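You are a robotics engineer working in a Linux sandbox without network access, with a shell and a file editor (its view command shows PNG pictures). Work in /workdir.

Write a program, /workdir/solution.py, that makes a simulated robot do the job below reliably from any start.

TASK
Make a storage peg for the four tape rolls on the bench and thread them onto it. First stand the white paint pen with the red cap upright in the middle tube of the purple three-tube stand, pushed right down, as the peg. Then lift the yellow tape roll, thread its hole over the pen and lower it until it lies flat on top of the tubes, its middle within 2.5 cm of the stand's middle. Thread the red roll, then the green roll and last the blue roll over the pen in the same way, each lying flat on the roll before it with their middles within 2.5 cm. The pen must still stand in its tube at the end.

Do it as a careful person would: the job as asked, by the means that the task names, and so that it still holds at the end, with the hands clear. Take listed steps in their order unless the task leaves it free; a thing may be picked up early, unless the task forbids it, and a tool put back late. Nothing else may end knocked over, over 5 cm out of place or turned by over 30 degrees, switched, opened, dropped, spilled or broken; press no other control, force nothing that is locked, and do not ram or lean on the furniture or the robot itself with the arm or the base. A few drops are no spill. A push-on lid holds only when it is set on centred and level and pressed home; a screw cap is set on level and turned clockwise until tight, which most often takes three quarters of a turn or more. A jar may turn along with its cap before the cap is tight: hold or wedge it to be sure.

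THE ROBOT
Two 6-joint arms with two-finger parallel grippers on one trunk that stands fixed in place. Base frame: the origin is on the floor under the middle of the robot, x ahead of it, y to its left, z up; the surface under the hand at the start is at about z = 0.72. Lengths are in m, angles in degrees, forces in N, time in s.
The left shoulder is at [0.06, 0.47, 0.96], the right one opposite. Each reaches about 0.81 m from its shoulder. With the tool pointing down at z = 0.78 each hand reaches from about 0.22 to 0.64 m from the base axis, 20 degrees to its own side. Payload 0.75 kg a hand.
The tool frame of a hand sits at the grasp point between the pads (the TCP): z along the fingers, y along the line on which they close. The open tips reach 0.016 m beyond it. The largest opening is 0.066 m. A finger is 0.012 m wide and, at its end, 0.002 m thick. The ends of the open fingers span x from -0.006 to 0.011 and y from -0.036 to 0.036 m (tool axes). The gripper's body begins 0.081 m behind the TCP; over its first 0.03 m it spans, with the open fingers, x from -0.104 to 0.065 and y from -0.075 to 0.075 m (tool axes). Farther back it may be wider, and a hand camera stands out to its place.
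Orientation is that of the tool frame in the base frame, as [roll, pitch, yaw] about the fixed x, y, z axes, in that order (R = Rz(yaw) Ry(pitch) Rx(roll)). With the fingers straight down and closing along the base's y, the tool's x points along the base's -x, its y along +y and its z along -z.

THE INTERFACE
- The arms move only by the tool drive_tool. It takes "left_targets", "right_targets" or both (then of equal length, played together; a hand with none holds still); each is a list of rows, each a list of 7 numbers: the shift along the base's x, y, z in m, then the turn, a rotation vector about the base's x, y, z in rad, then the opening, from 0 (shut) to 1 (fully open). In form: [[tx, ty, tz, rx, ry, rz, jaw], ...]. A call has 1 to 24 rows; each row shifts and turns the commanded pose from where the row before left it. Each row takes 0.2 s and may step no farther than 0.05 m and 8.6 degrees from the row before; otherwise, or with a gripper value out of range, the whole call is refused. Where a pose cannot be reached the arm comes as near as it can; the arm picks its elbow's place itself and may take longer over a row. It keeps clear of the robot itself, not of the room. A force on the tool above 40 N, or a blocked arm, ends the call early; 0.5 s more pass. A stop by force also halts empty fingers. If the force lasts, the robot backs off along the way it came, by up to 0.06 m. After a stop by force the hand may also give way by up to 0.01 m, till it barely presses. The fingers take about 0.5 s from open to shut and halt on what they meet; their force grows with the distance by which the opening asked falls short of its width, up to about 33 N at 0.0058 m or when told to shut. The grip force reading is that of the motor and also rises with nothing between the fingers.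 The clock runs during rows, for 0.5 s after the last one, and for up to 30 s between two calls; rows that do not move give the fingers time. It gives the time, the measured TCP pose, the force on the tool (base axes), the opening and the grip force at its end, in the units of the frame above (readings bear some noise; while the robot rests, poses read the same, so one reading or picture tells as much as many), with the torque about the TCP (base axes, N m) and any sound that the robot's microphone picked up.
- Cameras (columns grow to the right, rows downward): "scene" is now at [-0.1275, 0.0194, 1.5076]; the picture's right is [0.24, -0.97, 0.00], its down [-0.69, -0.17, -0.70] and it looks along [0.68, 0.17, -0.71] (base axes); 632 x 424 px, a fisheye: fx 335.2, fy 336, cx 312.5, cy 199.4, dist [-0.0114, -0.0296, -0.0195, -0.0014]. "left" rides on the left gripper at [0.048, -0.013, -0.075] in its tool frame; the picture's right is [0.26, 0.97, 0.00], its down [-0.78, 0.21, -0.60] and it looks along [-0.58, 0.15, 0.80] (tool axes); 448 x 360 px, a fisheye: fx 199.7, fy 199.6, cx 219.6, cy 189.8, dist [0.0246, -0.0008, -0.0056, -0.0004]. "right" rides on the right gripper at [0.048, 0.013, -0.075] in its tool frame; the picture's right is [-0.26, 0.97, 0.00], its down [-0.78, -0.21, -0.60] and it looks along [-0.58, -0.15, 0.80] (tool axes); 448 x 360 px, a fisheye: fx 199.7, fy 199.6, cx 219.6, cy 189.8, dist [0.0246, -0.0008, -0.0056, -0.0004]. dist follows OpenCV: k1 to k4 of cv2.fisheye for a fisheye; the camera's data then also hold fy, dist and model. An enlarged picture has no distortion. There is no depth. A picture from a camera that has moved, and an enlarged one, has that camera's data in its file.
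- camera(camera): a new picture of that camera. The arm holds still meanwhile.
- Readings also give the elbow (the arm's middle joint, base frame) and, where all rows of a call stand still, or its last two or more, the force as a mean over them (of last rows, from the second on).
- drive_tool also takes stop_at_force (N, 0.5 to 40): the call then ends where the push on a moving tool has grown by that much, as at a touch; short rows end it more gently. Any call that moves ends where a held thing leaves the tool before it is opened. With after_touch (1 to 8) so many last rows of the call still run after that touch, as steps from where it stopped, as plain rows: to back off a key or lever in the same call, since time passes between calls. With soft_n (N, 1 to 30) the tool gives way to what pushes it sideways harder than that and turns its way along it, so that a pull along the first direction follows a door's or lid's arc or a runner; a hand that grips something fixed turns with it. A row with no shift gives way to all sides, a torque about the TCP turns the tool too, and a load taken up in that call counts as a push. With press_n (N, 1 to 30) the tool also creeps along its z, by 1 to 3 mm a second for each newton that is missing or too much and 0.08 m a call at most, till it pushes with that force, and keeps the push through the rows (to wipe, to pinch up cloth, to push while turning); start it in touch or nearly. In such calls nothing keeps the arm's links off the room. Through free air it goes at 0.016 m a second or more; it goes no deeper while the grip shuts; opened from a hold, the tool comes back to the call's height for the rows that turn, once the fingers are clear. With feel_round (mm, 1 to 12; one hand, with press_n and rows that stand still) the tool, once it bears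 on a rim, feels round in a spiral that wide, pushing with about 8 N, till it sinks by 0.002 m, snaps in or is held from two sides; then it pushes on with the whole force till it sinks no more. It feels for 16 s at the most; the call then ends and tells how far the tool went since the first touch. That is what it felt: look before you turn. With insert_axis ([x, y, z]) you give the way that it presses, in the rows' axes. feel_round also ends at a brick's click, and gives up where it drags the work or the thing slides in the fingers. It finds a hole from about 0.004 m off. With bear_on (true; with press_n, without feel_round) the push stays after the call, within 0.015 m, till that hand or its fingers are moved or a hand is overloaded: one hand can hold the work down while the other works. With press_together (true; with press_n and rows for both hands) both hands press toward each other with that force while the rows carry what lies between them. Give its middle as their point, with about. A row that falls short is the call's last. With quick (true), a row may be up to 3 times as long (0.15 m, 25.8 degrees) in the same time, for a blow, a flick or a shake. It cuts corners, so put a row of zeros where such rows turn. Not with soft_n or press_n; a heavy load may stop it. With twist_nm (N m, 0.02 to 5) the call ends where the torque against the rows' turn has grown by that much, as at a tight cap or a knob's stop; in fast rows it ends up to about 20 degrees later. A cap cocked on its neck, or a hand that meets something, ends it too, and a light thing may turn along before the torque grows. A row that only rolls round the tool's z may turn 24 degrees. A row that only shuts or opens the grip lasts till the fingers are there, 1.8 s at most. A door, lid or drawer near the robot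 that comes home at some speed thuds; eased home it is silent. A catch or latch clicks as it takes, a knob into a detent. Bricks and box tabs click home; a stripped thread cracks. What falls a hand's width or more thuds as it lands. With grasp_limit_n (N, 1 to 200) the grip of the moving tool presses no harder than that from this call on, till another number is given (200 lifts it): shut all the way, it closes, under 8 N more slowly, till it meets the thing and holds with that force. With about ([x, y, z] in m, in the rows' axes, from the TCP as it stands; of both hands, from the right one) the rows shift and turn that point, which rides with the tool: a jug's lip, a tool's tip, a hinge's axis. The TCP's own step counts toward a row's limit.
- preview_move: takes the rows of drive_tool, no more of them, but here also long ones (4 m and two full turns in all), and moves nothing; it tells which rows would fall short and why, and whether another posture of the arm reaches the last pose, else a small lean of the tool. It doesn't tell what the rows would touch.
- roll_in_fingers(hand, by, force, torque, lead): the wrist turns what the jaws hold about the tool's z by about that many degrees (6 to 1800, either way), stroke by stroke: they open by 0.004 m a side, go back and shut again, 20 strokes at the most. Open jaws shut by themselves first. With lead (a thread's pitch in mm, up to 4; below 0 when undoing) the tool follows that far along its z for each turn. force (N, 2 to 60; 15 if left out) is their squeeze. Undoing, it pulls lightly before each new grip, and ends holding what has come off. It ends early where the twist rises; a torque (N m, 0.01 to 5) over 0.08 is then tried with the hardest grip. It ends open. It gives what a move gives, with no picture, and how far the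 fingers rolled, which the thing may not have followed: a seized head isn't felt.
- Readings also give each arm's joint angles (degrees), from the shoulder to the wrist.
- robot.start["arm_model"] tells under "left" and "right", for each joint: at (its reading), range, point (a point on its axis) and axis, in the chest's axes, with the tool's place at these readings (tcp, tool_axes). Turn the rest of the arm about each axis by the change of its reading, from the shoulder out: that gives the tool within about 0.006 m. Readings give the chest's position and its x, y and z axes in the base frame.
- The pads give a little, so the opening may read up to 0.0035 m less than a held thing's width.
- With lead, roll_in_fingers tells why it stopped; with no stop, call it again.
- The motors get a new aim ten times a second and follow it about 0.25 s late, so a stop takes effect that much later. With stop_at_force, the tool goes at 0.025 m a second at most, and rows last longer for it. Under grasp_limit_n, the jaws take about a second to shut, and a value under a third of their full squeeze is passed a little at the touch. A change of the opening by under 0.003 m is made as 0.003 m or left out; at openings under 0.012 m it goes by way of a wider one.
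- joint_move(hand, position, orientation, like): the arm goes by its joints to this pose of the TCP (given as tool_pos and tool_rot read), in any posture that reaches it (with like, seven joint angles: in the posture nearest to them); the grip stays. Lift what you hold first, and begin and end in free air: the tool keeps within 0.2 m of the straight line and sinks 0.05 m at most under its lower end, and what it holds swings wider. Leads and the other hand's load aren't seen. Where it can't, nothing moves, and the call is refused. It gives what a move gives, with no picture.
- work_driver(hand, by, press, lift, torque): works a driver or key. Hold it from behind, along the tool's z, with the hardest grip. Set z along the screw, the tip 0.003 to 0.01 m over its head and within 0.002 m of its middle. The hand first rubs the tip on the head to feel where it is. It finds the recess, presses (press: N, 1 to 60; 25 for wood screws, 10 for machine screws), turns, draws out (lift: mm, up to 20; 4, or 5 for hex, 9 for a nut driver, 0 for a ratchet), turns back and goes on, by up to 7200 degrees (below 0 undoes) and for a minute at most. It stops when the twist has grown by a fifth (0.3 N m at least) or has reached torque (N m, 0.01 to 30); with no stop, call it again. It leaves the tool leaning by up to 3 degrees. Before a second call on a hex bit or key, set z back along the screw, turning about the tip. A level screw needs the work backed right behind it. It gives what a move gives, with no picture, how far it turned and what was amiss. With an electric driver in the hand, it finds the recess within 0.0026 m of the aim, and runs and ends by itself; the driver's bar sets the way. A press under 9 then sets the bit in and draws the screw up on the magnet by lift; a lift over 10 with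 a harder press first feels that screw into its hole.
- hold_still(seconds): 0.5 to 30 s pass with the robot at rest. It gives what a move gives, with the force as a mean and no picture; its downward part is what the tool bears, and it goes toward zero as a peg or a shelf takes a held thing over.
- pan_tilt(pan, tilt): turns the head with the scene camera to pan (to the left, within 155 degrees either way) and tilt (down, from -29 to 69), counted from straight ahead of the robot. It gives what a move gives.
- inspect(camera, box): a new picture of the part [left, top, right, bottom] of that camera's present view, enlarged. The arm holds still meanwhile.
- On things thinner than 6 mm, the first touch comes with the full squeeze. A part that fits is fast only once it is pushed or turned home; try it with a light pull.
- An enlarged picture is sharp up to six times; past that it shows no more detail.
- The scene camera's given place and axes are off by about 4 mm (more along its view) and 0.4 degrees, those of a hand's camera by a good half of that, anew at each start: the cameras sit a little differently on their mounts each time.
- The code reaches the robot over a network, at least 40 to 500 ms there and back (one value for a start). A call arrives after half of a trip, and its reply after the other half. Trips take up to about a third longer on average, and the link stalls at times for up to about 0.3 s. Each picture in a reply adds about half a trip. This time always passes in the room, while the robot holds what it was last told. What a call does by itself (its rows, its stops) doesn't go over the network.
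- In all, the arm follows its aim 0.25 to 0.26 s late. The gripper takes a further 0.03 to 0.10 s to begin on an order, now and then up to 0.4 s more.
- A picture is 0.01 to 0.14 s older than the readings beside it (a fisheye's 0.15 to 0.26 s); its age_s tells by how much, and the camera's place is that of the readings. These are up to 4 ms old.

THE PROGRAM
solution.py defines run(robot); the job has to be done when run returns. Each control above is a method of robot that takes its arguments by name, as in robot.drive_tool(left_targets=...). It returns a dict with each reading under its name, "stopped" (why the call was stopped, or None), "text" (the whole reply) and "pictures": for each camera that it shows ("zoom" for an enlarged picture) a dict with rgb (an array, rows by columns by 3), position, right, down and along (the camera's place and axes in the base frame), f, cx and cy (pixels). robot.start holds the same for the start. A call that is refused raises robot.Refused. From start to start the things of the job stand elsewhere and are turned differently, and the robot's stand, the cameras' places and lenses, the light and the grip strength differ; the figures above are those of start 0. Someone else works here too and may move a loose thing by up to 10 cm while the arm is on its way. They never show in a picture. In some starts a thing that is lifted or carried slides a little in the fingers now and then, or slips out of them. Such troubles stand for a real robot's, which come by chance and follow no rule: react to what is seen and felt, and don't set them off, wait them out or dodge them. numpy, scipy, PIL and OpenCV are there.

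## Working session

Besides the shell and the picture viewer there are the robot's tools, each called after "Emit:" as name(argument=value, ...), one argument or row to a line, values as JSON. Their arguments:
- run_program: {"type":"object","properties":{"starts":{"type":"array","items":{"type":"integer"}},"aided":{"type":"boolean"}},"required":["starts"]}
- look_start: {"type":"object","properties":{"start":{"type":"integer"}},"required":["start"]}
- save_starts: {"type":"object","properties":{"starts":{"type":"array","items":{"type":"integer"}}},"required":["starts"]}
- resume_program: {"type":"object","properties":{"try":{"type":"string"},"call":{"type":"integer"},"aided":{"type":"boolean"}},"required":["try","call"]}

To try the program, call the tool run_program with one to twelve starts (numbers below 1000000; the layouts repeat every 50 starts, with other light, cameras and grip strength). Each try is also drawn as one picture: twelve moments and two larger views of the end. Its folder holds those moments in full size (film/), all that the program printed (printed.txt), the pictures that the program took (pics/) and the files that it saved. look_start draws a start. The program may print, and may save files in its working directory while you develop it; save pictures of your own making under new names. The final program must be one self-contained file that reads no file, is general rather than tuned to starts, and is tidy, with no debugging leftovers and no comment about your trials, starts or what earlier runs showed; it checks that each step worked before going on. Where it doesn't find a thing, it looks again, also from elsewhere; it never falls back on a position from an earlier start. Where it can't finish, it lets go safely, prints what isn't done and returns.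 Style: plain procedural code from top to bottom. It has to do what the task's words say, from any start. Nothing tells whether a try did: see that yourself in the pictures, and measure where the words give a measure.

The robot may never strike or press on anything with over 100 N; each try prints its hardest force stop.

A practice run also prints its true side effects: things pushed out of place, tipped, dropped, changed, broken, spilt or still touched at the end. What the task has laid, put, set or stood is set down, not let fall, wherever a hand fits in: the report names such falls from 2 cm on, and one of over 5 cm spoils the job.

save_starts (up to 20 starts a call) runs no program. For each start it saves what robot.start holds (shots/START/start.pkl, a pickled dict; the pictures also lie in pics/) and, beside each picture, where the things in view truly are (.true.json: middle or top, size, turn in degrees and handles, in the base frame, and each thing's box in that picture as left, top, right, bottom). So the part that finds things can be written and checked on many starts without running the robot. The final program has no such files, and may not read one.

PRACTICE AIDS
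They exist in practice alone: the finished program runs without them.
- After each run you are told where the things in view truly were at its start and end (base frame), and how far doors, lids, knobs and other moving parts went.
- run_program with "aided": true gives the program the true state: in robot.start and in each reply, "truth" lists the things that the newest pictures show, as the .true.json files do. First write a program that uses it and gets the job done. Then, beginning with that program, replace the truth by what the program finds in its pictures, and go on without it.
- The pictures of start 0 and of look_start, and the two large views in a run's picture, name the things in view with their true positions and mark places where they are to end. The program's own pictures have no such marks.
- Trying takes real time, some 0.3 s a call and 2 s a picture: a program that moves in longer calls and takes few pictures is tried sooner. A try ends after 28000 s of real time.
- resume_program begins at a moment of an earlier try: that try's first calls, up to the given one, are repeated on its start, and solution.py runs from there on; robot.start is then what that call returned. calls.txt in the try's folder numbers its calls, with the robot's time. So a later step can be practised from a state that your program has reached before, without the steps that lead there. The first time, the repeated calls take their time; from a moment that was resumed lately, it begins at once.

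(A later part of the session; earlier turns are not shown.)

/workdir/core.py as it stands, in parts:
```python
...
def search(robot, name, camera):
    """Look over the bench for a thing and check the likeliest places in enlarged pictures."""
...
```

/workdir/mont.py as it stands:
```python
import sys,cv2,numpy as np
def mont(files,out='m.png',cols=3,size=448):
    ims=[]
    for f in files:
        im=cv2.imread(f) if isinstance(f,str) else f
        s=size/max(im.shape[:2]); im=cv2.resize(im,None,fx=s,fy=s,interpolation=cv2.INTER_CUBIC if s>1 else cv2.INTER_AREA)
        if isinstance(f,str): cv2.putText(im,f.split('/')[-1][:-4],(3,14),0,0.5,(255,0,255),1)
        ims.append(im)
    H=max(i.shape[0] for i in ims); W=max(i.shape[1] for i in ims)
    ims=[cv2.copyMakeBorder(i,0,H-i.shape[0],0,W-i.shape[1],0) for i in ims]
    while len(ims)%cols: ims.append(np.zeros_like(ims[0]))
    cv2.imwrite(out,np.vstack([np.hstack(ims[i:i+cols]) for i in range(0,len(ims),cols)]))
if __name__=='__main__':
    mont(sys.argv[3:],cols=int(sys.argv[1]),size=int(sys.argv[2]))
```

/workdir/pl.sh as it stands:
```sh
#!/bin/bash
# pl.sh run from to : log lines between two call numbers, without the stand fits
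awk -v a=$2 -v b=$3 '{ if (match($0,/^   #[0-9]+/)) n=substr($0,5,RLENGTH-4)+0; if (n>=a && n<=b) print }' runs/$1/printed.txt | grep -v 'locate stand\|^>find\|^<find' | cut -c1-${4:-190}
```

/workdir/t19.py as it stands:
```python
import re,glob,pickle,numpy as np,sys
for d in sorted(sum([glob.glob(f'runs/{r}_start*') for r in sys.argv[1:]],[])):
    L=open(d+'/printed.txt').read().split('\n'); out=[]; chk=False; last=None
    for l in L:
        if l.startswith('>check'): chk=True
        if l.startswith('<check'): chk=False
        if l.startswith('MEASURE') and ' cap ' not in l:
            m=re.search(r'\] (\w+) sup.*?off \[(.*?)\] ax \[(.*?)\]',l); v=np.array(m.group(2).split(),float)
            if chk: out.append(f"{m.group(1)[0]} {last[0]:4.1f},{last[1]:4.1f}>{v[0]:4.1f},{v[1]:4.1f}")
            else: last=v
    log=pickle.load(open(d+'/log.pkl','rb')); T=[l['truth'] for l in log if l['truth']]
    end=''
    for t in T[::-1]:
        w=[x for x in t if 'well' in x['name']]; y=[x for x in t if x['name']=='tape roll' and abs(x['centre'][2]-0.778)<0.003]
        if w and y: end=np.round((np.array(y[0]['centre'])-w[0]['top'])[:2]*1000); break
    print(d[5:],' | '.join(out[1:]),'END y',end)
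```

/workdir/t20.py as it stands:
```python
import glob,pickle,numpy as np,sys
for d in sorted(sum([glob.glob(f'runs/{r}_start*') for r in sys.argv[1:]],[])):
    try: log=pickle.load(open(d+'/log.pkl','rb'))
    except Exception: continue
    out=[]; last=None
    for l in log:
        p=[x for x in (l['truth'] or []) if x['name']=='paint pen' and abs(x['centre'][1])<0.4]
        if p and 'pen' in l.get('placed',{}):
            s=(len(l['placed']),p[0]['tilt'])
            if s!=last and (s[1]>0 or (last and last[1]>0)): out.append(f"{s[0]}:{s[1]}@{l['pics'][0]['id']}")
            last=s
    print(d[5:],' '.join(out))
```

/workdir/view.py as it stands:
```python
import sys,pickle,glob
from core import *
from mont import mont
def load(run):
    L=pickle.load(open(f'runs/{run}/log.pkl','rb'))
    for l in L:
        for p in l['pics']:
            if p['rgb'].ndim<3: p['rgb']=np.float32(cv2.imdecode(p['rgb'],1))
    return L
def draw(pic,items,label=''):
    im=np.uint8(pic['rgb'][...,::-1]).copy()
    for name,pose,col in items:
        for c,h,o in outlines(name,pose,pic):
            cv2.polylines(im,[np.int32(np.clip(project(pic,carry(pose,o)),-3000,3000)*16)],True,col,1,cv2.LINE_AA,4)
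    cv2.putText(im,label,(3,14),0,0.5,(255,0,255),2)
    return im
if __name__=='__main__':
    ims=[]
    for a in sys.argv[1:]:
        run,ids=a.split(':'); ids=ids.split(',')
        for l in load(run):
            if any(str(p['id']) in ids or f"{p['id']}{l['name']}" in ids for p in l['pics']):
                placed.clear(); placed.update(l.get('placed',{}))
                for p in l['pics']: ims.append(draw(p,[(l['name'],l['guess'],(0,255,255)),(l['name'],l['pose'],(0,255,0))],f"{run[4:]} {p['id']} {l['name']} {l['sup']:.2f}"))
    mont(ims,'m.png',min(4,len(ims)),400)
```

Emit:
run_program(
  starts=[62,52,55,57],
  aided=true,
)

```text
start 62: the program ran to its end; ended at 490 s after 403 calls; force stops 0; side effects: none; picture: runs/024_start62/film.png
truly, at the start (base frame, m): paint pen middle [0.359, 0.03, 0.728], turned -90.0 degrees; paint pen stand middle well top [0.515, 0.018, 0.728], turned 90.0 degrees; tape roll middle [0.359, 0.271, 0.73], turned 164.0 degrees; assembly bench top [0.71, 0.0, 0.72], turned 0.0 degrees; tape roll middle [0.384, -0.141, 0.73], turned -3.0 degrees; tape roll middle [0.483, 0.386, 0.73], turned -16.0 degrees; masking tape middle [0.498, -0.308, 0.726], turned 5.0 degrees; paint pen cap middle [0.305, 0.03, 0.728], turned -90.0 degrees; paint pen stand middle [0.515, 0.018, 0.744], turned 90.0 degrees; printed mount middle [0.61, 0.165, 0.729], turned -88.0 degrees; ball bearing middle [0.605, -0.135, 0.723], turned -92.0 degrees; idler wheel middle [0.612, -0.05, 0.729], turned -88.0 degrees; badge back middle [0.612, -0.25, 0.723], turned -88.0 degrees; ball bearing middle [0.645, -0.15, 0.723], turned -88.0 degrees
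truly, at the end (base frame, m): paint pen middle [0.505, 0.025, 0.789], turned 6.0 degrees; paint pen stand middle well top [0.507, 0.026, 0.728], turned 91.0 degrees; tape roll middle [0.509, 0.025, 0.778], turned 121.0 degrees; assembly bench top [0.71, 0.0, 0.72], turned 0.0 degrees; tape roll middle [0.515, 0.026, 0.798], turned -27.0 degrees; tape roll middle [0.509, 0.027, 0.818], turned -85.0 degrees; masking tape middle [0.509, 0.028, 0.834], turned -7.0 degrees; game turret middle [0.54, 0.65, 0.748], turned -95.0 degrees; game turret middle [0.48, 0.71, 0.748], turned -88.0 degrees; sponge middle [0.44, -0.73, 0.736]; printed vase middle [0.652, 0.53, 0.765], turned 0.0 degrees; paint pen middle [0.54, -0.711, 0.728], turned 0.0 degrees; printed vase middle [0.651, 0.421, 0.765], turned 20.0 degrees; leather key tag middle [0.63, -0.43, 0.722], turned -88.0 degrees; badge front middle [0.612, -0.335, 0.723], turned -88.0 degrees; test cube middle [0.63, -0.62, 0.73], turned -88.0 degrees
truly, parts that move: insert press power switch turns from 0 (shut) to 24 (open) degrees: -0 at the start, -0 to -0 on the way, -0 at the end; badge press ram slides from 0 (shut) to 46 (open) mm: -0 at the start, -0 to -0 on the way, -0 at the end; arbor press ram slides from 0 (shut) to 50 (open) mm: -0 at the start, -0 to -0 on the way, -0 at the end; insert press ram slides from 0 (shut) to 58 (open) mm: -0 at the start, -0 to -0 on the way, -0 at the end
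8] ax[-0.4 -0.2 57.3] d[ 0.2  0.  -0.3  0.  -0.  -0. ]
 [402] locate stand sup 1.00 [511.   22.1 712.7] ax[-1.7  1.5 57.3] d[ 4.6 -3.8 -3.  -1.8 -1.3  3.4]
   #403 t489.8 r n11 p[0.3295, -0.4779, 0.9847] q[-4, -21, 0, 126, 4, 65, -22] F[12.5, -0.1, 2.1] w0.0658
MEASURE [401, 402] blue sup 0.89 off [ 2.2  2.2 -0.2] ax [0.4 0. ] dguess [ 2.2  2.2 -0.2]
MEASURE [401, 402] cap sup 0.94 off [-2.7 -0.8 -0.3] ax [-0.6 -0.2] dguess [-0.3 -0.2  0. ]
<check [np.True_, True]
<put_in_place None
The pen stands in the middle tube with the four rolls round it.
............................................................................................................................................................................................................................................................................................................
............................................................................................................................................................................................................................................................................................................
............................................................................................................................................................................................................................................................................................................
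............................................................................................................................................................................................................................................................................................................
............................................................................................................................................................................................................................................................................................................
............................................................................................................................................................................................................................................................................................................
EVENTS ['pen', 'yellow', 'red', 'green', 'blue'] ['TEXT#179', 'STOP#179', 'bring(red)#179', 'rej-red#182', 'check(red)#184'] real 1678 cpu 29

start 52: the program ran to its end; ended at 396 s after 299 calls; force stops 0; side effects: none; picture: runs/024_start52/film.png
truly, at the start (base frame, m): paint pen middle [0.359, 0.08, 0.728], turned -90.0 degrees; paint pen stand middle well top [0.477, 0.103, 0.728], turned 90.0 degrees; tape roll middle [0.365, 0.288, 0.73], turned -146.0 degrees; assembly bench top [0.71, 0.05, 0.72], turned 0.0 degrees; tape roll middle [0.4, -0.1, 0.73], turned 0.0 degrees; tape roll middle [0.513, 0.364, 0.73], turned 87.0 degrees; masking tape middle [0.5, -0.219, 0.726], turned 98.0 degrees; paint pen cap middle [0.305, 0.08, 0.728], turned -90.0 degrees; paint pen stand middle [0.477, 0.103, 0.744], turned 90.0 degrees; idler wheel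 middle [0.612, 0.0, 0.729], turned -88.0 degrees; ball bearing middle [0.605, -0.085, 0.723], turned -92.0 degrees; ball bearing middle [0.645, -0.1, 0.723], turned -88.0 degrees; badge back middle [0.612, -0.2, 0.723], turned -88.0 degrees; idler wheel middle [0.68, 0.02, 0.729], turned -95.0 degrees; ball bearing middle [0.68, -0.08, 0.723], turned -95.0 degrees; printed mount middle [0.61, 0.215, 0.729], turned -88.0 degrees
truly, at the end (base frame, m): paint pen middle [0.48, 0.102, 0.789], turned 8.0 degrees; paint pen stand middle well top [0.477, 0.103, 0.728], turned 90.0 degrees; tape roll middle [0.482, 0.104, 0.778], turned -112.0 degrees; assembly bench top [0.71, 0.05, 0.72], turned 0.0 degrees; tape roll middle [0.478, 0.103, 0.798], turned -45.0 degrees; tape roll middle [0.477, 0.108, 0.818], turned 78.0 degrees; masking tape middle [0.479, 0.104, 0.834], turned -4.0 degrees; sponge middle [0.44, -0.68, 0.736]; paint pen middle [0.54, -0.661, 0.728], turned 0.0 degrees; game turret middle [0.54, 0.7, 0.748], turned -95.0 degrees; printed vase middle [0.651, 0.471, 0.765], turned 20.0 degrees; game turret middle [0.48, 0.76, 0.748], turned -88.0 degrees; test cube middle [0.63, -0.57, 0.73], turned -88.0 degrees; printed vase middle [0.652, 0.58, 0.765], turned 0.0 degrees; paint pen cap middle [0.54, -0.715, 0.729], turned 0.0 degrees; leather key tag middle [0.63, -0.38, 0.722], turned -88.0 degrees
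truly, parts that move: insert press power switch turns from 0 (shut) to 24 (open) degrees: -0 at the start, -0 to -0 on the way, -0 at the end
.3] ax[-0.5 -0.4 57.3] d[ 0.3  0.1 -0.2  0.  -0.  -0. ]
 [298] locate stand sup 0.95 [470.2 101.1 718.3] ax[ 2.4 -0.2 57.2] d[-14.7  -5.7  -2.9  -0.2   2.9   0.7]
   #299 t396.1 r n13 p[0.3278, -0.479, 0.992] q[-4, -22, 0, 126, 4, 66, -22] F[11.6, -0.1, 2.4] w0.0661
MEASURE [297, 298] blue sup 0.95 off [2.  1.5 0. ] ax [ 0.2 -0.2] dguess [2.  1.5 0. ] tilt 0 ERR [0.  0.5 0. ]
MEASURE [297, 298] cap sup 0.94 off [ 2.3 -1.  -0.5] ax [-0.8 -0.5] dguess [ 0.5 -0.5 -0.1] TRUE [ 3. -1. 61.] tilt 0 ERR [-2.3 -1.  53.5]
<check [np.True_, True]
<put_in_place None
The pen stands in the middle tube with the four rolls round it.
............................................................................................................................................................................................................................................................................................................
............................................................................................................................................................................................................................................................................................................
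............................................................................................................................................................................................................................................................................................................
............................................................................................................................................................................................................................................................................................................
............................................................................................................................................................................................................................................................................................................
............................................................................................................................................................................................................................................................................................................
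EVENTS ['pen', 'yellow', 'red', 'green', 'blue'] [] real 1302 cpu 23

start 55: the program ran to its end; ended at 548 s after 336 calls; force stops 0; side effects: none; picture: runs/024_start55/film.png
truly, at the start (base frame, m): paint pen middle [0.309, -0.02, 0.728], turned -90.0 degrees; paint pen stand middle well top [0.448, 0.038, 0.728], turned 90.0 degrees; tape roll middle [0.318, 0.175, 0.73], turned 70.0 degrees; assembly bench top [0.66, -0.05, 0.72], turned 0.0 degrees; tape roll middle [0.368, -0.149, 0.73], turned -92.0 degrees; tape roll middle [0.517, 0.251, 0.73], turned 109.0 degrees; masking tape middle [0.466, -0.316, 0.726], turned 6.0 degrees; paint pen stand middle [0.448, 0.038, 0.744], turned 90.0 degrees; paint pen cap middle [0.255, -0.02, 0.728], turned -90.0 degrees; printed mount middle [0.56, 0.115, 0.729], turned -88.0 degrees; paint pot cap middle [0.625, 0.225, 0.772], turned -92.0 degrees; ball bearing middle [0.555, -0.185, 0.723], turned -92.0 degrees; idler wheel middle [0.562, -0.1, 0.729], turned -88.0 degrees; printed mount middle [0.62, 0.12, 0.729], turned -95.0 degrees; paint pot middle [0.625, 0.225, 0.747], turned -92.0 degrees; ball bearing middle [0.595, -0.2, 0.723], turned -88.0 degrees
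truly, at the end (base frame, m): paint pen middle [0.449, 0.038, 0.789], turned 162.0 degrees; paint pen stand middle well top [0.448, 0.038, 0.728], turned 90.0 degrees; tape roll middle [0.452, 0.035, 0.778], turned 31.0 degrees; assembly bench top [0.66, -0.05, 0.72], turned 0.0 degrees; tape roll middle [0.449, 0.036, 0.798], turned -1.0 degrees; tape roll middle [0.451, 0.039, 0.818], turned -58.0 degrees; masking tape middle [0.45, 0.039, 0.834], turned 37.0 degrees; game turret middle [0.49, 0.6, 0.748], turned -95.0 degrees; game turret middle [0.43, 0.66, 0.748], turned -88.0 degrees; printed vase middle [0.602, 0.48, 0.765], turned 0.0 degrees; leather key tag middle [0.58, -0.48, 0.722], turned -88.0 degrees; badge front middle [0.562, -0.385, 0.723], turned -88.0 degrees; brass eyelet middle [0.575, -0.545, 0.722], turned -95.0 degrees; printed vase middle [0.601, 0.371, 0.765], turned 20.0 degrees; toy rocket middle [0.58, 0.62, 0.757], turned -95.0 degrees; sponge middle [0.39, -0.78, 0.736]
truly, parts that move: insert press power switch turns from 0 (shut) to 24 (open) degrees: -0 at the start, -0 to -0 on the way, -0 at the end; bench scale tare button slides from 0 (shut) to 3 (open) mm: -0 at the start, -0 to -0 on the way, -0 at the end; insert press ram slides from 0 (shut) to 58 (open) mm: -0 at the start, -0 to -0 on the way, -0 at the end; arbor press ram slides from 0 (shut) to 50 (open) mm: -0 at the start, -0 to -0 on the way, -0 at the end
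 ] ax[-0.6  0.4 57.3] d[ 0.1 -0.  -0.1 -0.  -0.  -0. ]
 [335] locate stand sup 1.00 [445.2  48.  734.1] ax[ 5.5 -4.3 56.9] d[-2.6 22.5  8.2  4.4  6.3 -5.5]
   #336 t547.8 r n11 p[0.3283, -0.478, 0.9883] q[-4, -21, 0, 126, 4, 66, -21] F[11.2, 0.5, 0.8] w0.0654
MEASURE [334, 335] blue sup 0.92 off [ 1.9  0.8 -0.4] ax [0.1 0.7] dguess [ 1.9  0.8 -0.4] tilt 0 ERR [-0.1 -0.2 -0.4]
MEASURE [334, 335] cap sup 0.96 off [ 0.6  0.2 -0.6] ax [-0.6  0.5] dguess [-0.4  0.1 -0.1] TRUE [ 1.  0. 61.] tilt 0 ERR [-1.6  1.2 53.4]
<check [np.True_, True]
<put_in_place None
The pen stands in the middle tube with the four rolls round it.
............................................................................................................................................................................................................................................................................................................
............................................................................................................................................................................................................................................................................................................
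............................................................................................................................................................................................................................................................................................................
............................................................................................................................................................................................................................................................................................................
............................................................................................................................................................................................................................................................................................................
............................................................................................................................................................................................................................................................................................................
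EVENTS ['pen', 'yellow', 'red', 'green', 'blue'] [] real 1757 cpu 27

start 57: the program ran to its end; ended at 521 s after 410 calls; force stops 0; side effects: none; picture: runs/024_start57/film.png
truly, at the start (base frame, m): paint pen middle [0.309, 0.03, 0.728], turned -90.0 degrees; paint pen stand middle well top [0.463, -0.049, 0.728], turned 90.0 degrees; tape roll middle [0.455, 0.114, 0.73], turned 5.0 degrees; assembly bench top [0.66, 0.0, 0.72], turned 0.0 degrees; tape roll middle [0.317, -0.055, 0.73], turned 89.0 degrees; tape roll middle [0.549, 0.317, 0.73], turned -177.0 degrees; masking tape middle [0.471, -0.336, 0.726], turned 90.0 degrees; printed mount middle [0.56, 0.165, 0.729], turned -88.0 degrees; brass insert middle [0.555, 0.095, 0.726], turned -92.0 degrees; paint pen cap middle [0.255, 0.03, 0.728], turned -90.0 degrees; paint pen stand middle [0.463, -0.049, 0.744], turned 90.0 degrees; brass insert middle [0.59, 0.075, 0.726], turned -88.0 degrees; paint pot cap middle [0.625, 0.275, 0.772], turned -92.0 degrees; printed mount middle [0.62, 0.17, 0.729], turned -95.0 degrees; brass insert middle [0.625, 0.09, 0.726], turned -95.0 degrees; paint pot middle [0.625, 0.275, 0.747], turned -92.0 degrees
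truly, at the end (base frame, m): paint pen middle [0.457, -0.047, 0.79], turned 11.0 degrees; paint pen stand middle well top [0.464, -0.05, 0.728], turned 90.0 degrees; tape roll middle [0.465, -0.052, 0.778], turned 5.0 degrees; assembly bench top [0.66, 0.0, 0.72], turned 0.0 degrees; tape roll middle [0.463, -0.048, 0.798], turned 75.0 degrees; tape roll middle [0.465, -0.049, 0.818], turned 138.0 degrees; masking tape middle [0.466, -0.051, 0.834], turned 104.0 degrees; game turret middle [0.49, 0.65, 0.748], turned -95.0 degrees; game turret middle [0.43, 0.71, 0.748], turned -88.0 degrees; printed vase middle [0.602, 0.53, 0.765], turned 0.0 degrees; printed vase middle [0.601, 0.421, 0.765], turned 20.0 degrees; sponge middle [0.39, -0.73, 0.736]; leather key tag middle [0.58, -0.43, 0.722], turned -88.0 degrees; paint pen middle [0.49, -0.711, 0.728], turned 0.0 degrees; badge front middle [0.562, -0.335, 0.723], turned -88.0 degrees; test cube middle [0.58, -0.62, 0.73], turned -88.0 degrees
truly, parts that move: insert press power switch turns from 0 (shut) to 24 (open) degrees: -0 at the start, -0 to -0 on the way, -0 at the end; bench scale tare button slides from 0 (shut) to 3 (open) mm: -0 at the start, -0 to -0 on the way, -0 at the end; badge press ram slides from 0 (shut) to 46 (open) mm: -0 at the start, -0 to -0 on the way, -0 at the end; arbor press ram slides from 0 (shut) to 50 (open) mm: -0 at the start, -0 to -0 on the way, -0 at the end
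6.8] ax[-1.2  1.2 57.3] d[ 8.5 -8.8  6.8 -1.3 -0.5  0.3]
   #410 t521.2 l n11 p[0.3297, 0.4797, 0.9861] q[-4, -21, 0, 126, 3, 65, -21] F[12.3, -0.2, 1.6] w0.0659
MEASURE [408, 409] blue sup 0.98 off [ 2.5 -1.   0.1] ax [ 0.2 -0.1] dguess [ 2.5 -1.   0.1] tilt 0 ERR [0.5 0.  0.1]
MEASURE [408, 409] cap sup 0.72 off [ 2.1 -1.3  0. ] ax [-9.2  3. ] dguess [3.4 0.2 0.3] TRUE [-7.  3. 62.] tilt 10 ERR [-9.3  1.8 51.4]
<check [np.True_, True]
<put_in_place None
The pen stands in the middle tube with the four rolls round it.
............................................................................................................................................................................................................................................................................................................
............................................................................................................................................................................................................................................................................................................
............................................................................................................................................................................................................................................................................................................
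............................................................................................................................................................................................................................................................................................................
............................................................................................................................................................................................................................................................................................................
............................................................................................................................................................................................................................................................................................................
EVENTS ['pen', 'yellow', 'red', 'green', 'blue'] ['lower(yellow)#149', 'lay_down(left)#159', 'bring(yellow)#159', 'rej-yellow#161', 'check(yellow)#163'] real 1782 cpu 30
```

```bash
cd /workdir; ./pl.sh 024_start62 176 200 200; echo; ./pl.sh 024_start57 92 172 165; python3 t20.py 024; python3 t19.py 024
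```

```text
   #176 t213.4 r n5 p[0.3777, -0.1841, 0.7409] q[62, 42, 0, 109, -69, 50, 137] F[-8.6, -11.4, 12.6] w0.0341 press
   #177 t214.2 r n1 p[0.377, -0.1852, 0.7409] q[62, 42, 0, 109, -69, 51, 137] F[2.9, 2.3, -4.7] w0.0343
   #178 t215.3 r n2 p[0.3767, -0.1855, 0.741] q[62, 42, 0, 109, -69, 51, 137] F[3.6, 8.3, 0.3] w0.0086
<pick_up True
>bring ['red', 'right'] call 178
   #179 t217.3 r n24 p[0.3752, -0.1859, 0.786] q[62, 35, 0, 111, -64, 53, 130] F[-0.9, 1.1, 0.4] w0.0 STOP stopped in row 5 (right hand): the held thing left the tool; the commanded pose is now the me
   TEXT ['stopped in row 5 (right hand): the held thing left the tool; the commanded pose is now the measured one']
<bring False
   #180 t222.7 r n24 p[0.3317, -0.476, 0.9842] q[-4, -20, 0, 126, 5, 66, -20] F[11.8, 0.3, 3.9] w0.0
>check ['red', 'left'] call 180
   #181 t225.5 l n11 p[0.4754, 0.1378, 0.9426] q[28, 19, 0, 99, 51, 38, -76] F[-12.4, 6.4, 0.3] w0.066
   #184 t228.4 l n10 p[0.3323, 0.4771, 0.9851] q[-4, -21, 0, 126, 3, 65, -21] F[12.3, 0.7, 2.5] w0.066
MEASURE [182, 183] red sup 0.05 REJECTED off [ 77.4 -43.5  43.2] ax [3.5 2.2] dguess [ 77.4 -43.5  43.2]
<check [False, False]
 [188] locate red sup 1.00 [ 386.  -151.7  723.5] ax[ 0.2 -0.3 57.3] d[ 3.3 -1.2 -6.5  0.3  0.2  0.9]
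GRIP red right z [0.71, 0.0, -0.71] x [-0.71, 0.0, -0.71] heading 80 cost 3.0
>pick_up ['red', 'right', np.int64(80)] call 188
   #189 t232.8 r n13 p[0.4186, -0.1887, 0.9186] q[23, 13, 0, 114, 62, 43, -100] F[-12.1, -6.3, 2.2] w0.0655
   #190 t234.8 r n6 p[0.4151, -0.1872, 0.8146] q[23, 27, 0, 118, 82, 37, -127] F[1.7, -0.5, 3.8] w0.0655
 [191] locate red sup 0.97 [ 387.3 -150.5  725.1] ax[-1.8  1.3 57.3] d[ 1.3  1.2  1.6 -1.5 -2.1 -3.7]
   #192 t236.1 r n3 p[0.4225, -0.1679, 0.7732] q[26, 34, 0, 114, 89, 33, -134] F[-9.3, -6.6, 6.3] w0.0655
 [193] locate red sup 0.97 [ 388.6 -149.   725.2] ax[-1.8  0.8 57.3] d[ 1.3  1.6  0.1  0.5 -0.  -0.5]
   #194 t237.9 r n2 p[0.4232, -0.167, 0.7723] q[27, 34, 0, 114, 90, 33, -135] F[-8.5, -6.3, 7.4] w0.0336
   #195 t239.2 r n4 p[0.4252, -0.1561, 0.7492] q[28, 39, 0, 112, 96, 32, -140] F[-9.8, -5.6, 7.9] w0.0336
   #196 t240.8 r n5 p[0.4253, -0.1552, 0.7386] q[28, 41, 0, 112, 98, 33, -143] F[-12.1, -9.5, 15.0] w0.0338 press
   #197 t242.4 r n5 p[0.4256, -0.1549, 0.7386] q[28, 41, 0, 112, 98, 33, -143] F[-10.2, -8.9, 12.6] w0.0338 press
   #198 t243.1 r n1 p[0.4248, -0.1548, 0.7382] q[28, 41, 0, 112, 97, 32, -142] F[6.7, 3.0, -6.0] w0.0334
   #199 t244.3 r n2 p[0.4234, -0.155, 0.7386] q[28, 41, 0, 112, 96, 33, -141] F[3.2, 1.5, 0.5] w0.011
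<pick_up True
>bring ['red', 'right'] call 199
   #200 t249.7 r n24 p[0.519, -0.0352, 0.9195] q[37, 37, 0, 71, 35, 39, -55] F[-15.2, -12.7, -0.5] w0.011

   #94 t121.3 l n2 p[0.5028, -0.0328, 0.7905] q[43, 55, 0, 66, 48, 24, -66] F[15.5, -14.9, -10.1] w0.0096
   #95 t122.3 l n2 p[0.5058, -0.0332, 0.7954] q[43, 55, 0, 65, 46, 25, -64] F[-4.5, 2.8, -6.5] w0.0096
   #96 t123.1 l n1 p[0.5069, -0.0336, 0.796] q[43, 55, 0, 65, 48, 24, -64] F[18.4, -16.2, -10.0] w0.0096
MEASURE [97, 98] yellow sup 0.78 off [ 4.1 -0.1  6.1] ax [0.1 0.8] dguess [ 0.3 -0.  -0.7] tilt 1 ERR [ 0.1 -0.1  0.1]
   #99 t125.5 l n5 p[0.5089, -0.0354, 0.7983] q[43, 55, 0, 65, 51, 23, -68] F[6.9, -6.6, -1.5] w0.0096 press
   #100 t127.2 l n5 p[0.5102, -0.0364, 0.7944] q[43, 56, 0, 65, 53, 22, -70] F[-4.0, 4.5, 6.0] w0.0096 press
   #101 t128.8 l n5 p[0.5111, -0.0371, 0.7924] q[43, 56, 0, 65, 55, 22, -72] F[-13.3, 11.8, 12.7] w0.0096 press
   #102 t130.4 l n5 p[0.5113, -0.0372, 0.7924] q[43, 56, 0, 65, 55, 22, -72] F[-7.6, 5.7, 8.6] w0.0096 press
   #103 t131.2 l n1 p[0.5108, -0.0366, 0.7924] q[43, 56, 0, 65, 54, 22, -70] F[-6.2, 4.2, -4.1] w0.0096
MEASURE [104, 105] yellow sup 0.77 off [ 7.5 -3.9  2.7] ax [-1.2  2.2] dguess [-0.8 -0.3  1.1] tilt 3 ERR [ 0.5 -0.9  0.7]
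   #106 t133.1 l n2 p[0.5067, -0.03, 0.7902] q[43, 55, 0, 65, 46, 24, -62] F[10.4, -8.5, -7.6] w0.0096
   #107 t134.1 l n2 p[0.5041, -0.0321, 0.7917] q[43, 55, 0, 65, 47, 25, -65] F[14.2, -10.6, -8.7] w0.0096
   #108 t134.9 l n1 p[0.5076, -0.0331, 0.7957] q[43, 55, 0, 65, 46, 24, -63] F[0.7, 0.0, -7.3] w0.0096
MEASURE [109, 110] yellow sup 0.71 off [4.7 1.1 4.2] ax [0.4 0.7] dguess [ 0.4  1.2 -2. ] tilt 1 ERR [-0.3  0.1 -1.8]
   #111 t137.3 l n5 p[0.5108, -0.0364, 0.8021] q[43, 55, 0, 65, 49, 23, -66] F[-4.7, 6.0, 0.9] w0.0096 press
   #112 t138.9 l n5 p[0.5126, -0.0381, 0.8013] q[43, 55, 0, 65, 52, 22, -69] F[-7.3, 6.9, 6.0] w0.0096 press
   #113 t139.8 l n1 p[0.5127, -0.0369, 0.7999] q[44, 55, 0, 64, 49, 22, -66] F[-5.0, 4.6, -6.2] w0.0096
MEASURE [114, 115] yellow sup 0.71 off [ 9.8 -3.9  7.7] ax [-1.8  2.1] dguess [-0.3 -0.8  0.2] tilt 3 ERR [-0.2  1.1 -2.3]
   #116 t141.6 l n2 p[0.5053, -0.0345, 0.7967] q[44, 55, 0, 65, 44, 24, -62] F[17.8, -14.8, -10.8] w0.0096
   #117 t142.4 l n1 p[0.5051, -0.0324, 0.7973] q[44, 54, 0, 65, 42, 24, -59] F[0.1, 2.3, -8.7] w0.0096
   #118 t143.2 l n1 p[0.5064, -0.0345, 0.8011] q[44, 54, 0, 64, 42, 24, -59] F[-4.4, 1.5, -6.6] w0.0096
MEASURE [119, 120] yellow sup 0.73 off [ 4.1 -0.8 10. ] ax [-0.  -0.3] dguess [1.  0.3 0.1] tilt 0 ERR [ 0.1  0.2 -2. ]
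   #121 t145.7 l n5 p[0.5089, -0.0389, 0.8071] q[44, 54, 0, 64, 45, 24, -62] F[0.0, 0.5, 0.8] w0.0096 press
   #122 t147.3 l n5 p[0.51, -0.0397, 0.8028] q[44, 55, 0, 64, 47, 23, -64] F[-10.6, 10.3, 6.7] w0.0096 press
   #123 t148.9 l n5 p[0.5102, -0.0402, 0.7926] q[44, 56, 0, 64, 50, 22, -67] F[-13.4, 10.7, 10.0] w0.0096 press
   #124 t150.5 l n5 p[0.5106, -0.0405, 0.7926] q[44, 56, 0, 64, 50, 22, -68] F[-11.3, 10.1, 9.2] w0.0096 press
   #125 t151.4 l n1 p[0.5112, -0.0404, 0.7936] q[44, 56, 0, 64, 50, 22, -68] F[-0.9, -0.6, -4.7] w0.0096
MEASURE [126, 127] yellow sup 0.76 off [ 8.7 -7.   2.1] ax [-2.6  1.3] dguess [-0.7 -0.3  1. ] tilt 3 ERR [0.7 0.  0.1]
   #128 t153.1 l n2 p[0.5051, -0.0333, 0.7902] q[44, 55, 0, 65, 45, 24, -62] F[15.6, -15.5, -11.8] w0.0096
   #129 t154.2 l n2 p[0.505, -0.0318, 0.7957] q[43, 54, 0, 65, 45, 25, -62] F[16.7, -16.7, -9.9] w0.0096
   #130 t155.0 l n1 p[0.5067, -0.0331, 0.7984] q[43, 54, 0, 65, 46, 24, -62] F[4.6, -3.4, -6.7] w0.0096
MEASURE [131, 132] yellow sup 0.75 off [4.1 1.  7.9] ax [0.1 0.3] dguess [ 0.4  0.6 -0.6] tilt 1 ERR [ 0.1 -0.  -1.1]
   #133 t157.3 l n5 p[0.5096, -0.0363, 0.8033] q[43, 54, 0, 65, 48, 23, -65] F[-3.1, 2.7, -0.4] w0.0096 press
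   #134 t158.9 l n5 p[0.5109, -0.0377, 0.8003] q[43, 55, 0, 65, 51, 22, -68] F[-10.5, 9.2, 6.7] w0.0096 press
   #135 t160.6 l n5 p[0.5117, -0.0388, 0.7929] q[43, 56, 0, 65, 54, 22, -70] F[-14.1, 12.9, 11.0] w0.0096 press
   #136 t162.2 l n5 p[0.5119, -0.0391, 0.793] q[43, 56, 0, 65, 54, 22, -71] F[-8.6, 8.8, 9.2] w0.0096 press
   #137 t163.0 l n1 p[0.5124, -0.0394, 0.7954] q[43, 56, 0, 64, 51, 22, -69] F[-8.1, 5.0, -2.5] w0.0096
MEASURE [138, 139] yellow sup 0.76 off [ 9.6 -6.3  4.5] ax [-2.2  2.1] dguess [-0.6 -0.7  0.8] tilt 3 ERR [ 0.6 -0.3 -0.5]
   #140 t164.8 l n2 p[0.5055, -0.0326, 0.7903] q[43, 55, 0, 65, 46, 24, -62] F[16.6, -14.3, -10.4] w0.0096
   #141 t165.8 l n2 p[0.5044, -0.0324, 0.7936] q[43, 55, 0, 65, 44, 25, -61] F[0.1, 0.9, -8.5] w0.0096
   #142 t166.8 l n1 p[0.5073, -0.0341, 0.799] q[43, 55, 0, 64, 45, 24, -62] F[18.6, -15.8, -10.8] w0.0096
MEASURE [143, 144] yellow sup 0.75 off [4.4 0.5 7.8] ax [-0.3  0. ] dguess [ 0.3  0.9 -1.4] tilt 0 ERR [ 0.4  0.5 -1.2]
   #145 t169.1 l n5 p[0.5091, -0.0361, 0.8013] q[43, 55, 0, 65, 48, 23, -65] F[9.6, -8.8, -2.3] w0.0096 press
   #146 t170.8 l n5 p[0.5106, -0.0373, 0.7997] q[43, 55, 0, 65, 51, 22, -68] F[0.2, 0.7, 4.3] w0.0096 press
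   #147 t172.4 l n5 p[0.5109, -0.038, 0.7922] q[43, 56, 0, 65, 53, 22, -70] F[-11.3, 10.2, 11.7] w0.0096 press
   #148 t174.0 l n5 p[0.5111, -0.038, 0.7921] q[43, 56, 0, 65, 53, 22, -70] F[-9.2, 8.8, 8.5] w0.0096 press
   #149 t174.8 l n1 p[0.5107, -0.0373, 0.7922] q[43, 56, 0, 65, 52, 22, -69] F[1.9, -1.9, -5.4] w0.0096
<lower False
>lay_down ['left', 0.92] call 149
   #150 t180.3 l n24 p[0.4577, 0.0437, 0.9156] q[48, 32, 0, 75, -6, 48, 16] F[16.2, -17.1, -3.3] w0.0096
   #151 t184.1 l n16 p[0.4405, 0.1501, 0.919] q[55, 22, 0, 98, -52, 54, 94] F[11.3, -14.7, -4.5] w0.0096
   #152 t187.1 l n12 p[0.4354, 0.1529, 0.7602] q[55, 41, 0, 104, -75, 40, 127] F[-6.8, 6.7, 6.2] w0.0096
   #153 t188.1 l n1 p[0.4379, 0.1527, 0.7502] q[54, 42, 0, 102, -74, 40, 126] F[-8.5, 11.3, 6.2] w0.0096
   #154 t189.7 l n5 p[0.4379, 0.1545, 0.7361] q[54, 45, 0, 102, -75, 40, 128] F[-8.7, 9.5, 7.1] w0.0096 press
   #155 t191.3 l n5 p[0.4397, 0.1531, 0.7343] q[54, 45, 0, 101, -76, 40, 129] F[-9.0, 11.1, 13.0] w0.0096 press
   #156 t192.9 l n5 p[0.44, 0.1528, 0.7343] q[54, 45, 0, 101, -76, 40, 129] F[-6.8, 8.6, 9.5] w0.0096 press
   #157 t193.8 l n1 p[0.4392, 0.1533, 0.7344] q[54, 45, 0, 101, -75, 40, 129] F[9.0, -9.4, -6.4] w0.0096
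   #158 t195.8 l n2 p[0.4392, 0.1533, 0.7343] q[54, 45, 0, 101, -75, 40, 129] F[1.0, 0.2, 0.9] w0.0337
   #159 t198.1 l n8 p[0.4293, 0.1542, 0.7836] q[56, 37, 0, 104, -68, 43, 120] F[10.1, -11.6, -8.9] w0.0337
<lay_down None
<bring False
   #160 t203.1 l n22 p[0.3327, 0.4737, 0.989] q[-4, -20, 0, 125, 5, 66, -20] F[13.0, 0.2, 1.9] w0.0337
>check ['yellow', 'right'] call 160
   #163 t206.6 r n11 p[0.3301, -0.4785, 0.9853] q[-4, -21, 0, 126, 4, 65, -22] F[13.9, 0.5, 2.8] w0.0659
MEASURE [161, 162] yellow sup 0.02 REJECTED off [-38.6  81.7  -7.3] ax [-2.  -1.9] dguess [-38.6  81.7  -7.3] tilt 0 ERR [-27.6 -82.3  40.7]
<check [False, False]
 [167] locate yellow sup 1.00 [452.3 121.2 728.6] ax[-0.3 -0.2 57.3] d[-2.  -2.2 -1.4  0.2 -0.3 -2.7]
GRIP yellow left z [0.71, 0.0, -0.71] x [-0.71, 0.0, -0.71] heading -70 cost 3.1
>pick_up ['yellow', 'left', np.int64(-70)] call 167
   #168 t210.9 l n11 p[0.4766, 0.1621, 0.917] q[26, 20, 0, 104, 57, 36, -86] F[-12.5, 7.2, 2.3] w0.0655
   #169 t212.5 l n5 p[0.4776, 0.1598, 0.8191] q[26, 32, 0, 106, 80, 30, -114] F[5.0, -0.9, 4.7] w0.0655
 [170] locate yellow sup 1.00 [459.2 120.3 727.9] ax[-1.4 -0.1 57.3] d[ 6.9 -0.9 -0.6 -0.2 -1.1  5. ]
   #171 t214.0 l n3 p[0.4892, 0.1442, 0.7737] q[27, 40, 0, 101, 87, 28, -120] F[-10.1, 7.5, 6.4] w0.0655
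 [172] locate yellow sup 0.93 [457.9 120.5 728. ] ax[-1.5 -0.2 57.3] d[-1.2  0.2  0.1  0.2 -0.  -4. ]
024_start52 
024_start55 
024_start57 2:1@239 2:10@244 3:10@248 4:10@331
024_start62 
024_start52 y  2.3,-0.7> 1.8,-0.2 | y  2.3,-0.7> 1.7,-0.3 | y  4.3, 0.7> 4.0, 1.1 | r  0.1, 0.6>-0.2, 1.1 | g  3.2, 3.2> 3.1, 4.3 | g  3.2, 3.2> 3.1, 4.3 | g  0.8, 2.7> 0.6, 3.7 | b  0.6,-2.2>-1.3,-1.4 | b  0.6,-2.2>-1.2,-1.4 | b  3.1, 1.8> 2.0, 1.5 END y [5. 1.]
024_start55 y  4.2, 0.1> 4.4, 1.8 | y  4.2, 0.1> 4.3, 1.8 | y  3.8,-3.1> 3.7,-3.1 | r -0.4,-0.9>-0.4,-1.1 | g  5.2, 2.0> 5.5, 1.9 | g  5.2, 2.0> 5.4, 1.9 | g  2.4, 1.6> 2.6, 1.7 | b  4.4, 1.8> 4.3, 1.9 | b  4.4, 1.8> 4.8, 1.8 | b  3.7, 0.7> 1.9, 0.8 END y [ 4. -3.]
024_start57 y  4.4, 0.5>-38.6,81.7 | y  0.8,-2.1> 0.7,-2.3 | y  0.8,-2.1> 0.6,-2.3 | r -0.7, 0.9>-0.6, 1.8 | g  4.7, 0.9> 5.1, 0.6 | g  4.7, 0.9> 5.1, 0.6 | g  1.8, 0.1> 1.9, 0.2 | b  1.0,-0.5> 0.3,-1.0 | b  1.0,-0.5> 0.3,-1.0 | b  2.4,-1.5> 2.5,-1.0 END y [ 1. -2.]
024_start62 y  7.0,-2.6> 7.1,-1.9 | y  7.0,-2.6> 7.0,-1.9 | y  1.6,-2.2> 2.0,-1.1 | r  1.6,-2.2>77.4,-43.5 | r  8.7, 1.9> 7.3, 0.1 | g  1.8, 0.9> 1.9, 1.0 | g  1.8, 0.9> 1.8, 1.1 | g  3.4, 1.5> 3.4, 1.6 | b  5.8, 4.2> 6.0, 3.7 | b  5.8, 4.2> 6.5, 3.8 | b  1.8, 1.8> 2.2, 2.2 END y [ 2. -1.]
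```

```bash
cd /workdir; ./pl.sh 024_start57 212 250 165 | grep -v "locate red"; python3 view.py 024_start57:239red,244red
```

```text
   #213 t269.9 r n14 p[0.3556, -0.0838, 0.917] q[40, 16, 0, 110, 61, 39, -94] F[-11.6, -9.5, 2.3] w0.0659
   #214 t271.7 r n6 p[0.3537, -0.0768, 0.8197] q[40, 29, 0, 112, 81, 33, -119] F[-8.1, -9.9, 6.6] w0.0659
   #216 t273.2 r n3 p[0.3656, -0.0671, 0.7746] q[39, 39, 0, 106, 87, 37, -125] F[-10.6, -8.0, 7.3] w0.0659
   #218 t274.6 r n2 p[0.3668, -0.0667, 0.7737] q[39, 39, 0, 106, 87, 37, -125] F[-11.4, -6.4, 6.7] w0.034
   #219 t275.9 r n3 p[0.3716, -0.0573, 0.7553] q[40, 43, 0, 103, 88, 36, -125] F[-8.4, -9.7, 7.3] w0.034
   #220 t277.5 r n5 p[0.3727, -0.0564, 0.744] q[40, 45, 0, 102, 90, 36, -127] F[-10.6, -11.9, 13.9] w0.0344 press
   #221 t279.1 r n5 p[0.373, -0.056, 0.744] q[40, 45, 0, 102, 90, 36, -127] F[-9.9, -10.5, 11.4] w0.0344 press
   #222 t279.9 r n1 p[0.3728, -0.056, 0.744] q[40, 45, 0, 102, 90, 36, -127] F[10.1, 8.9, -8.1] w0.034
   #223 t281.2 r n2 p[0.3722, -0.0569, 0.7441] q[40, 45, 0, 102, 89, 36, -127] F[10.2, 8.1, -0.9] w0.01
<pick_up True
>bring ['red', 'right'] call 223
   #224 t286.2 r n22 p[0.4972, -0.0503, 0.9265] q[35, 33, 0, 79, 44, 40, -67] F[-16.8, -11.9, -0.2] w0.0096
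>lower ['red', 'right'] call 224
   #225 t289.0 l n11 p[0.4329, 0.069, 0.9491] q[40, 19, 0, 98, 44, 30, -62] F[-11.9, 9.8, 1.2] w0.0659
MEASURE [226, 227] red sup 0.74 off [-12.2  11.1 111.5] ax [-3.1  3.1] dguess [-11.8   9.2  -6.3] tilt 5 ERR [-1.2 -0.9  0.5]
   #228 t291.2 r n4 p[0.5114, -0.0631, 0.9113] q[32, 36, 0, 78, 52, 43, -74] F[-14.2, -8.1, 1.6] w0.0096
   #229 t292.0 r n1 p[0.5131, -0.0639, 0.9114] q[32, 36, 0, 78, 52, 43, -74] F[-12.1, -7.7, 1.6] w0.0096
MEASURE [230, 231] red sup 0.68 off [ 0.6 -1.9 96.5] ax [ 0.7 -0.1] dguess [-0.6 -0.2 -3.6] tilt 0 ERR [-1.4  0.1  0.5]
   #232 t295.9 r n13 p[0.5123, -0.0672, 0.8237] q[32, 44, 0, 81, 63, 36, -89] F[0.0, -0.8, 4.6] w0.0096
   #233 t296.8 r n1 p[0.5145, -0.0638, 0.8228] q[32, 45, 0, 80, 64, 37, -90] F[-15.9, -9.6, 4.3] w0.0096
MEASURE [234, 235] red sup 0.79 off [-0.5 -0.8  8.2] ax [ 0.1 -0.5] dguess [-2.9  1.2  1. ] tilt 1 ERR [ 0.5 -0.8 -0.8]
   #236 t299.1 r n5 p[0.515, -0.0623, 0.8144] q[32, 46, 0, 80, 66, 37, -92] F[-13.9, -9.9, 7.6] w0.0096 press
   #237 t300.8 r n5 p[0.5154, -0.0618, 0.8145] q[32, 46, 0, 80, 66, 36, -92] F[-11.9, -9.4, 9.3] w0.0096 press
   #238 t301.8 r n1 p[0.5146, -0.0618, 0.8147] q[32, 46, 0, 80, 65, 37, -92] F[2.5, 0.7, -4.7] w0.0096
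MEASURE [239, 240] red sup 0.79 off [-0.7  0.9  0.4] ax [ 0.2 -1. ] dguess [-0.3  0.1  0.4] tilt 1 ERR [ 0.3 -1.1 -0.6]
<lower True
   #241 t303.7 r n2 p[0.5147, -0.0611, 0.8158] q[32, 46, 0, 80, 65, 37, -92] F[-7.2, -3.3, -3.6] w0.0207
   #242 t306.1 r n8 p[0.5107, -0.0714, 0.86] q[31, 40, 0, 82, 59, 40, -85] F[13.0, 9.9, -7.8] w0.0207
<bring True
   #243 t309.9 r n16 p[0.3352, -0.4757, 0.996] q[-3, -21, 0, 124, 3, 67, -21] F[12.7, 0.8, 3.0] w0.0207
>check ['red', 'left'] call 243
   #246 t313.2 l n11 p[0.3331, 0.4789, 0.9866] q[-5, -21, 0, 126, 4, 65, -21] F[13.0, -0.1, 1.5] w0.0659
MEASURE [244, 245] red sup 0.94 off [-0.6  1.8  0.1] ax [ 0.2 -0.2] dguess [-0.6  1.8  0.1] tilt 0 ERR [ 0.4 -0.2  0.1]
MEASURE [244, 245] cap sup 0.63 off [-8.8 -0.3 -0.9] ax [-2.9  2.5] dguess [-11.4   1.7   0.1] TRUE [-7.  2. 62.] tilt 10 ERR [-7.6  2.8 51.9]
<check [np.True_, True]
<put_in_place None
>put_in_place ['green'] call 246
 [250] locate green sup 1.00 [547.  325.3 728.7] ax[-0.2 -0.2 57.3] d[-3.6 -5.4 -1.3  0.2 -0.2 -2. ]
GRIP green left z [0.71, 0.0, -0.71] x [-0.71, 0.0, -0.71] heading 30 cost 2.9
>pick_up ['green', 'left', np.int64(30)] call 250
```

View /workdir/m.png

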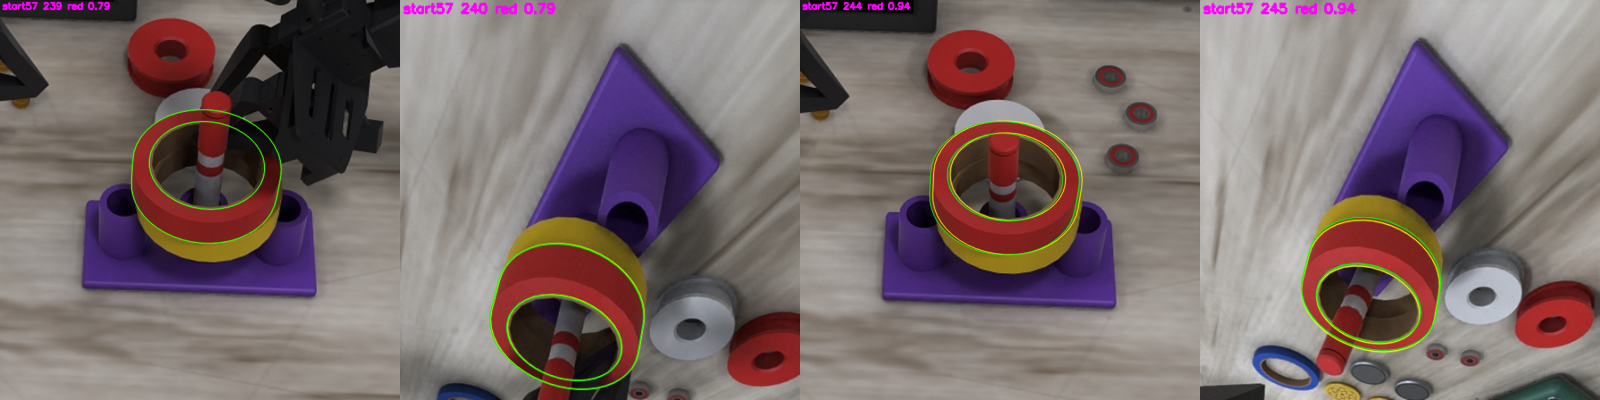

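```bash
cd /workdir; cat > t21.py <<'E'
import re,glob,numpy as np,sys
rows=[]
for d in sorted(sum([glob.glob(f'runs/{r}_start*') for r in sys.argv[1:]],[])):
    L=open(d+'/printed.txt').read().split('\n')
    for i,l in enumerate(L):
        if l.startswith('<lower True'):
            m=re.search(r'\] (\w+) sup.*?off \[(.*?)\]',L[i-1]); nm=m.group(1); a=np.array(m.group(2).split(),float)
            if nm=='pen': continue
            w0=float(re.search(r' w([\d.]+)',[x for x in L[:i] if x.startswith('   #')][-1]).group(1)); w1=float(re.search(r' w([\d.]+)',L[i+1]).group(1))
            nx=[x for x in L[i:] if x.startswith('MEASURE')][0]; b=np.array(re.search(r'off \[(.*?)\]',nx).group(1).split(),float)
            rows.append((nm,w0*1000,w1*1000,np.linalg.norm((b-a)[:2]),a[2]))
for nm in('yellow','red','green','blue'):
    print(nm,' '.join(f'{r[2]:.0f}:{r[3]:.1f}' for r in sorted(rows,key=lambda r:r[2]) if r[0]==nm))
E
python3 t21.py 021 022 023 024
```

```text
yellow 17:0.7 17:1.7 17:0.7 17:0.3 17:0.3 17:0.5 18:0.7 18:2.0 18:0.1 18:0.2 18:0.3 18:0.1 18:0.2 19:1.1 19:1.2 20:0.4 20:1.1 20:0.5 20:0.3 20:0.5 21:0.5 21:0.7 22:0.1 22:0.3 22:0.3 22:0.9 22:0.3
red 17:0.5 17:1.0 17:0.3 18:0.7 18:1.0 19:0.3 19:0.6 19:0.6 19:0.2 19:0.2 20:0.3 21:0.9 21:0.2 21:0.3 21:0.6 21:0.3 21:0.6 21:0.2 22:1.1 22:1.7 22:2.3
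green 16:0.8 16:0.4 17:0.2 17:1.0 17:0.4 17:0.2 18:0.5 18:0.8 18:0.6 19:0.3 19:12.5 19:1.1 19:0.1 19:0.1 19:0.9 20:0.5 20:0.4 20:0.5 21:1.1 21:1.1 21:0.9 21:0.1 21:0.8 21:0.1 22:0.6 22:0.3 22:0.8 23:0.1
blue 17:1.3 17:1.8 17:1.8 17:0.9 17:0.5 17:0.1 17:1.2 17:0.3 17:0.1 17:0.5 17:0.6 17:1.1 17:0.4 17:0.2 17:2.1 17:1.1 17:0.3 17:0.8 17:4.1 18:0.5 20:0.7 20:0.7 21:4.6 22:0.5
```

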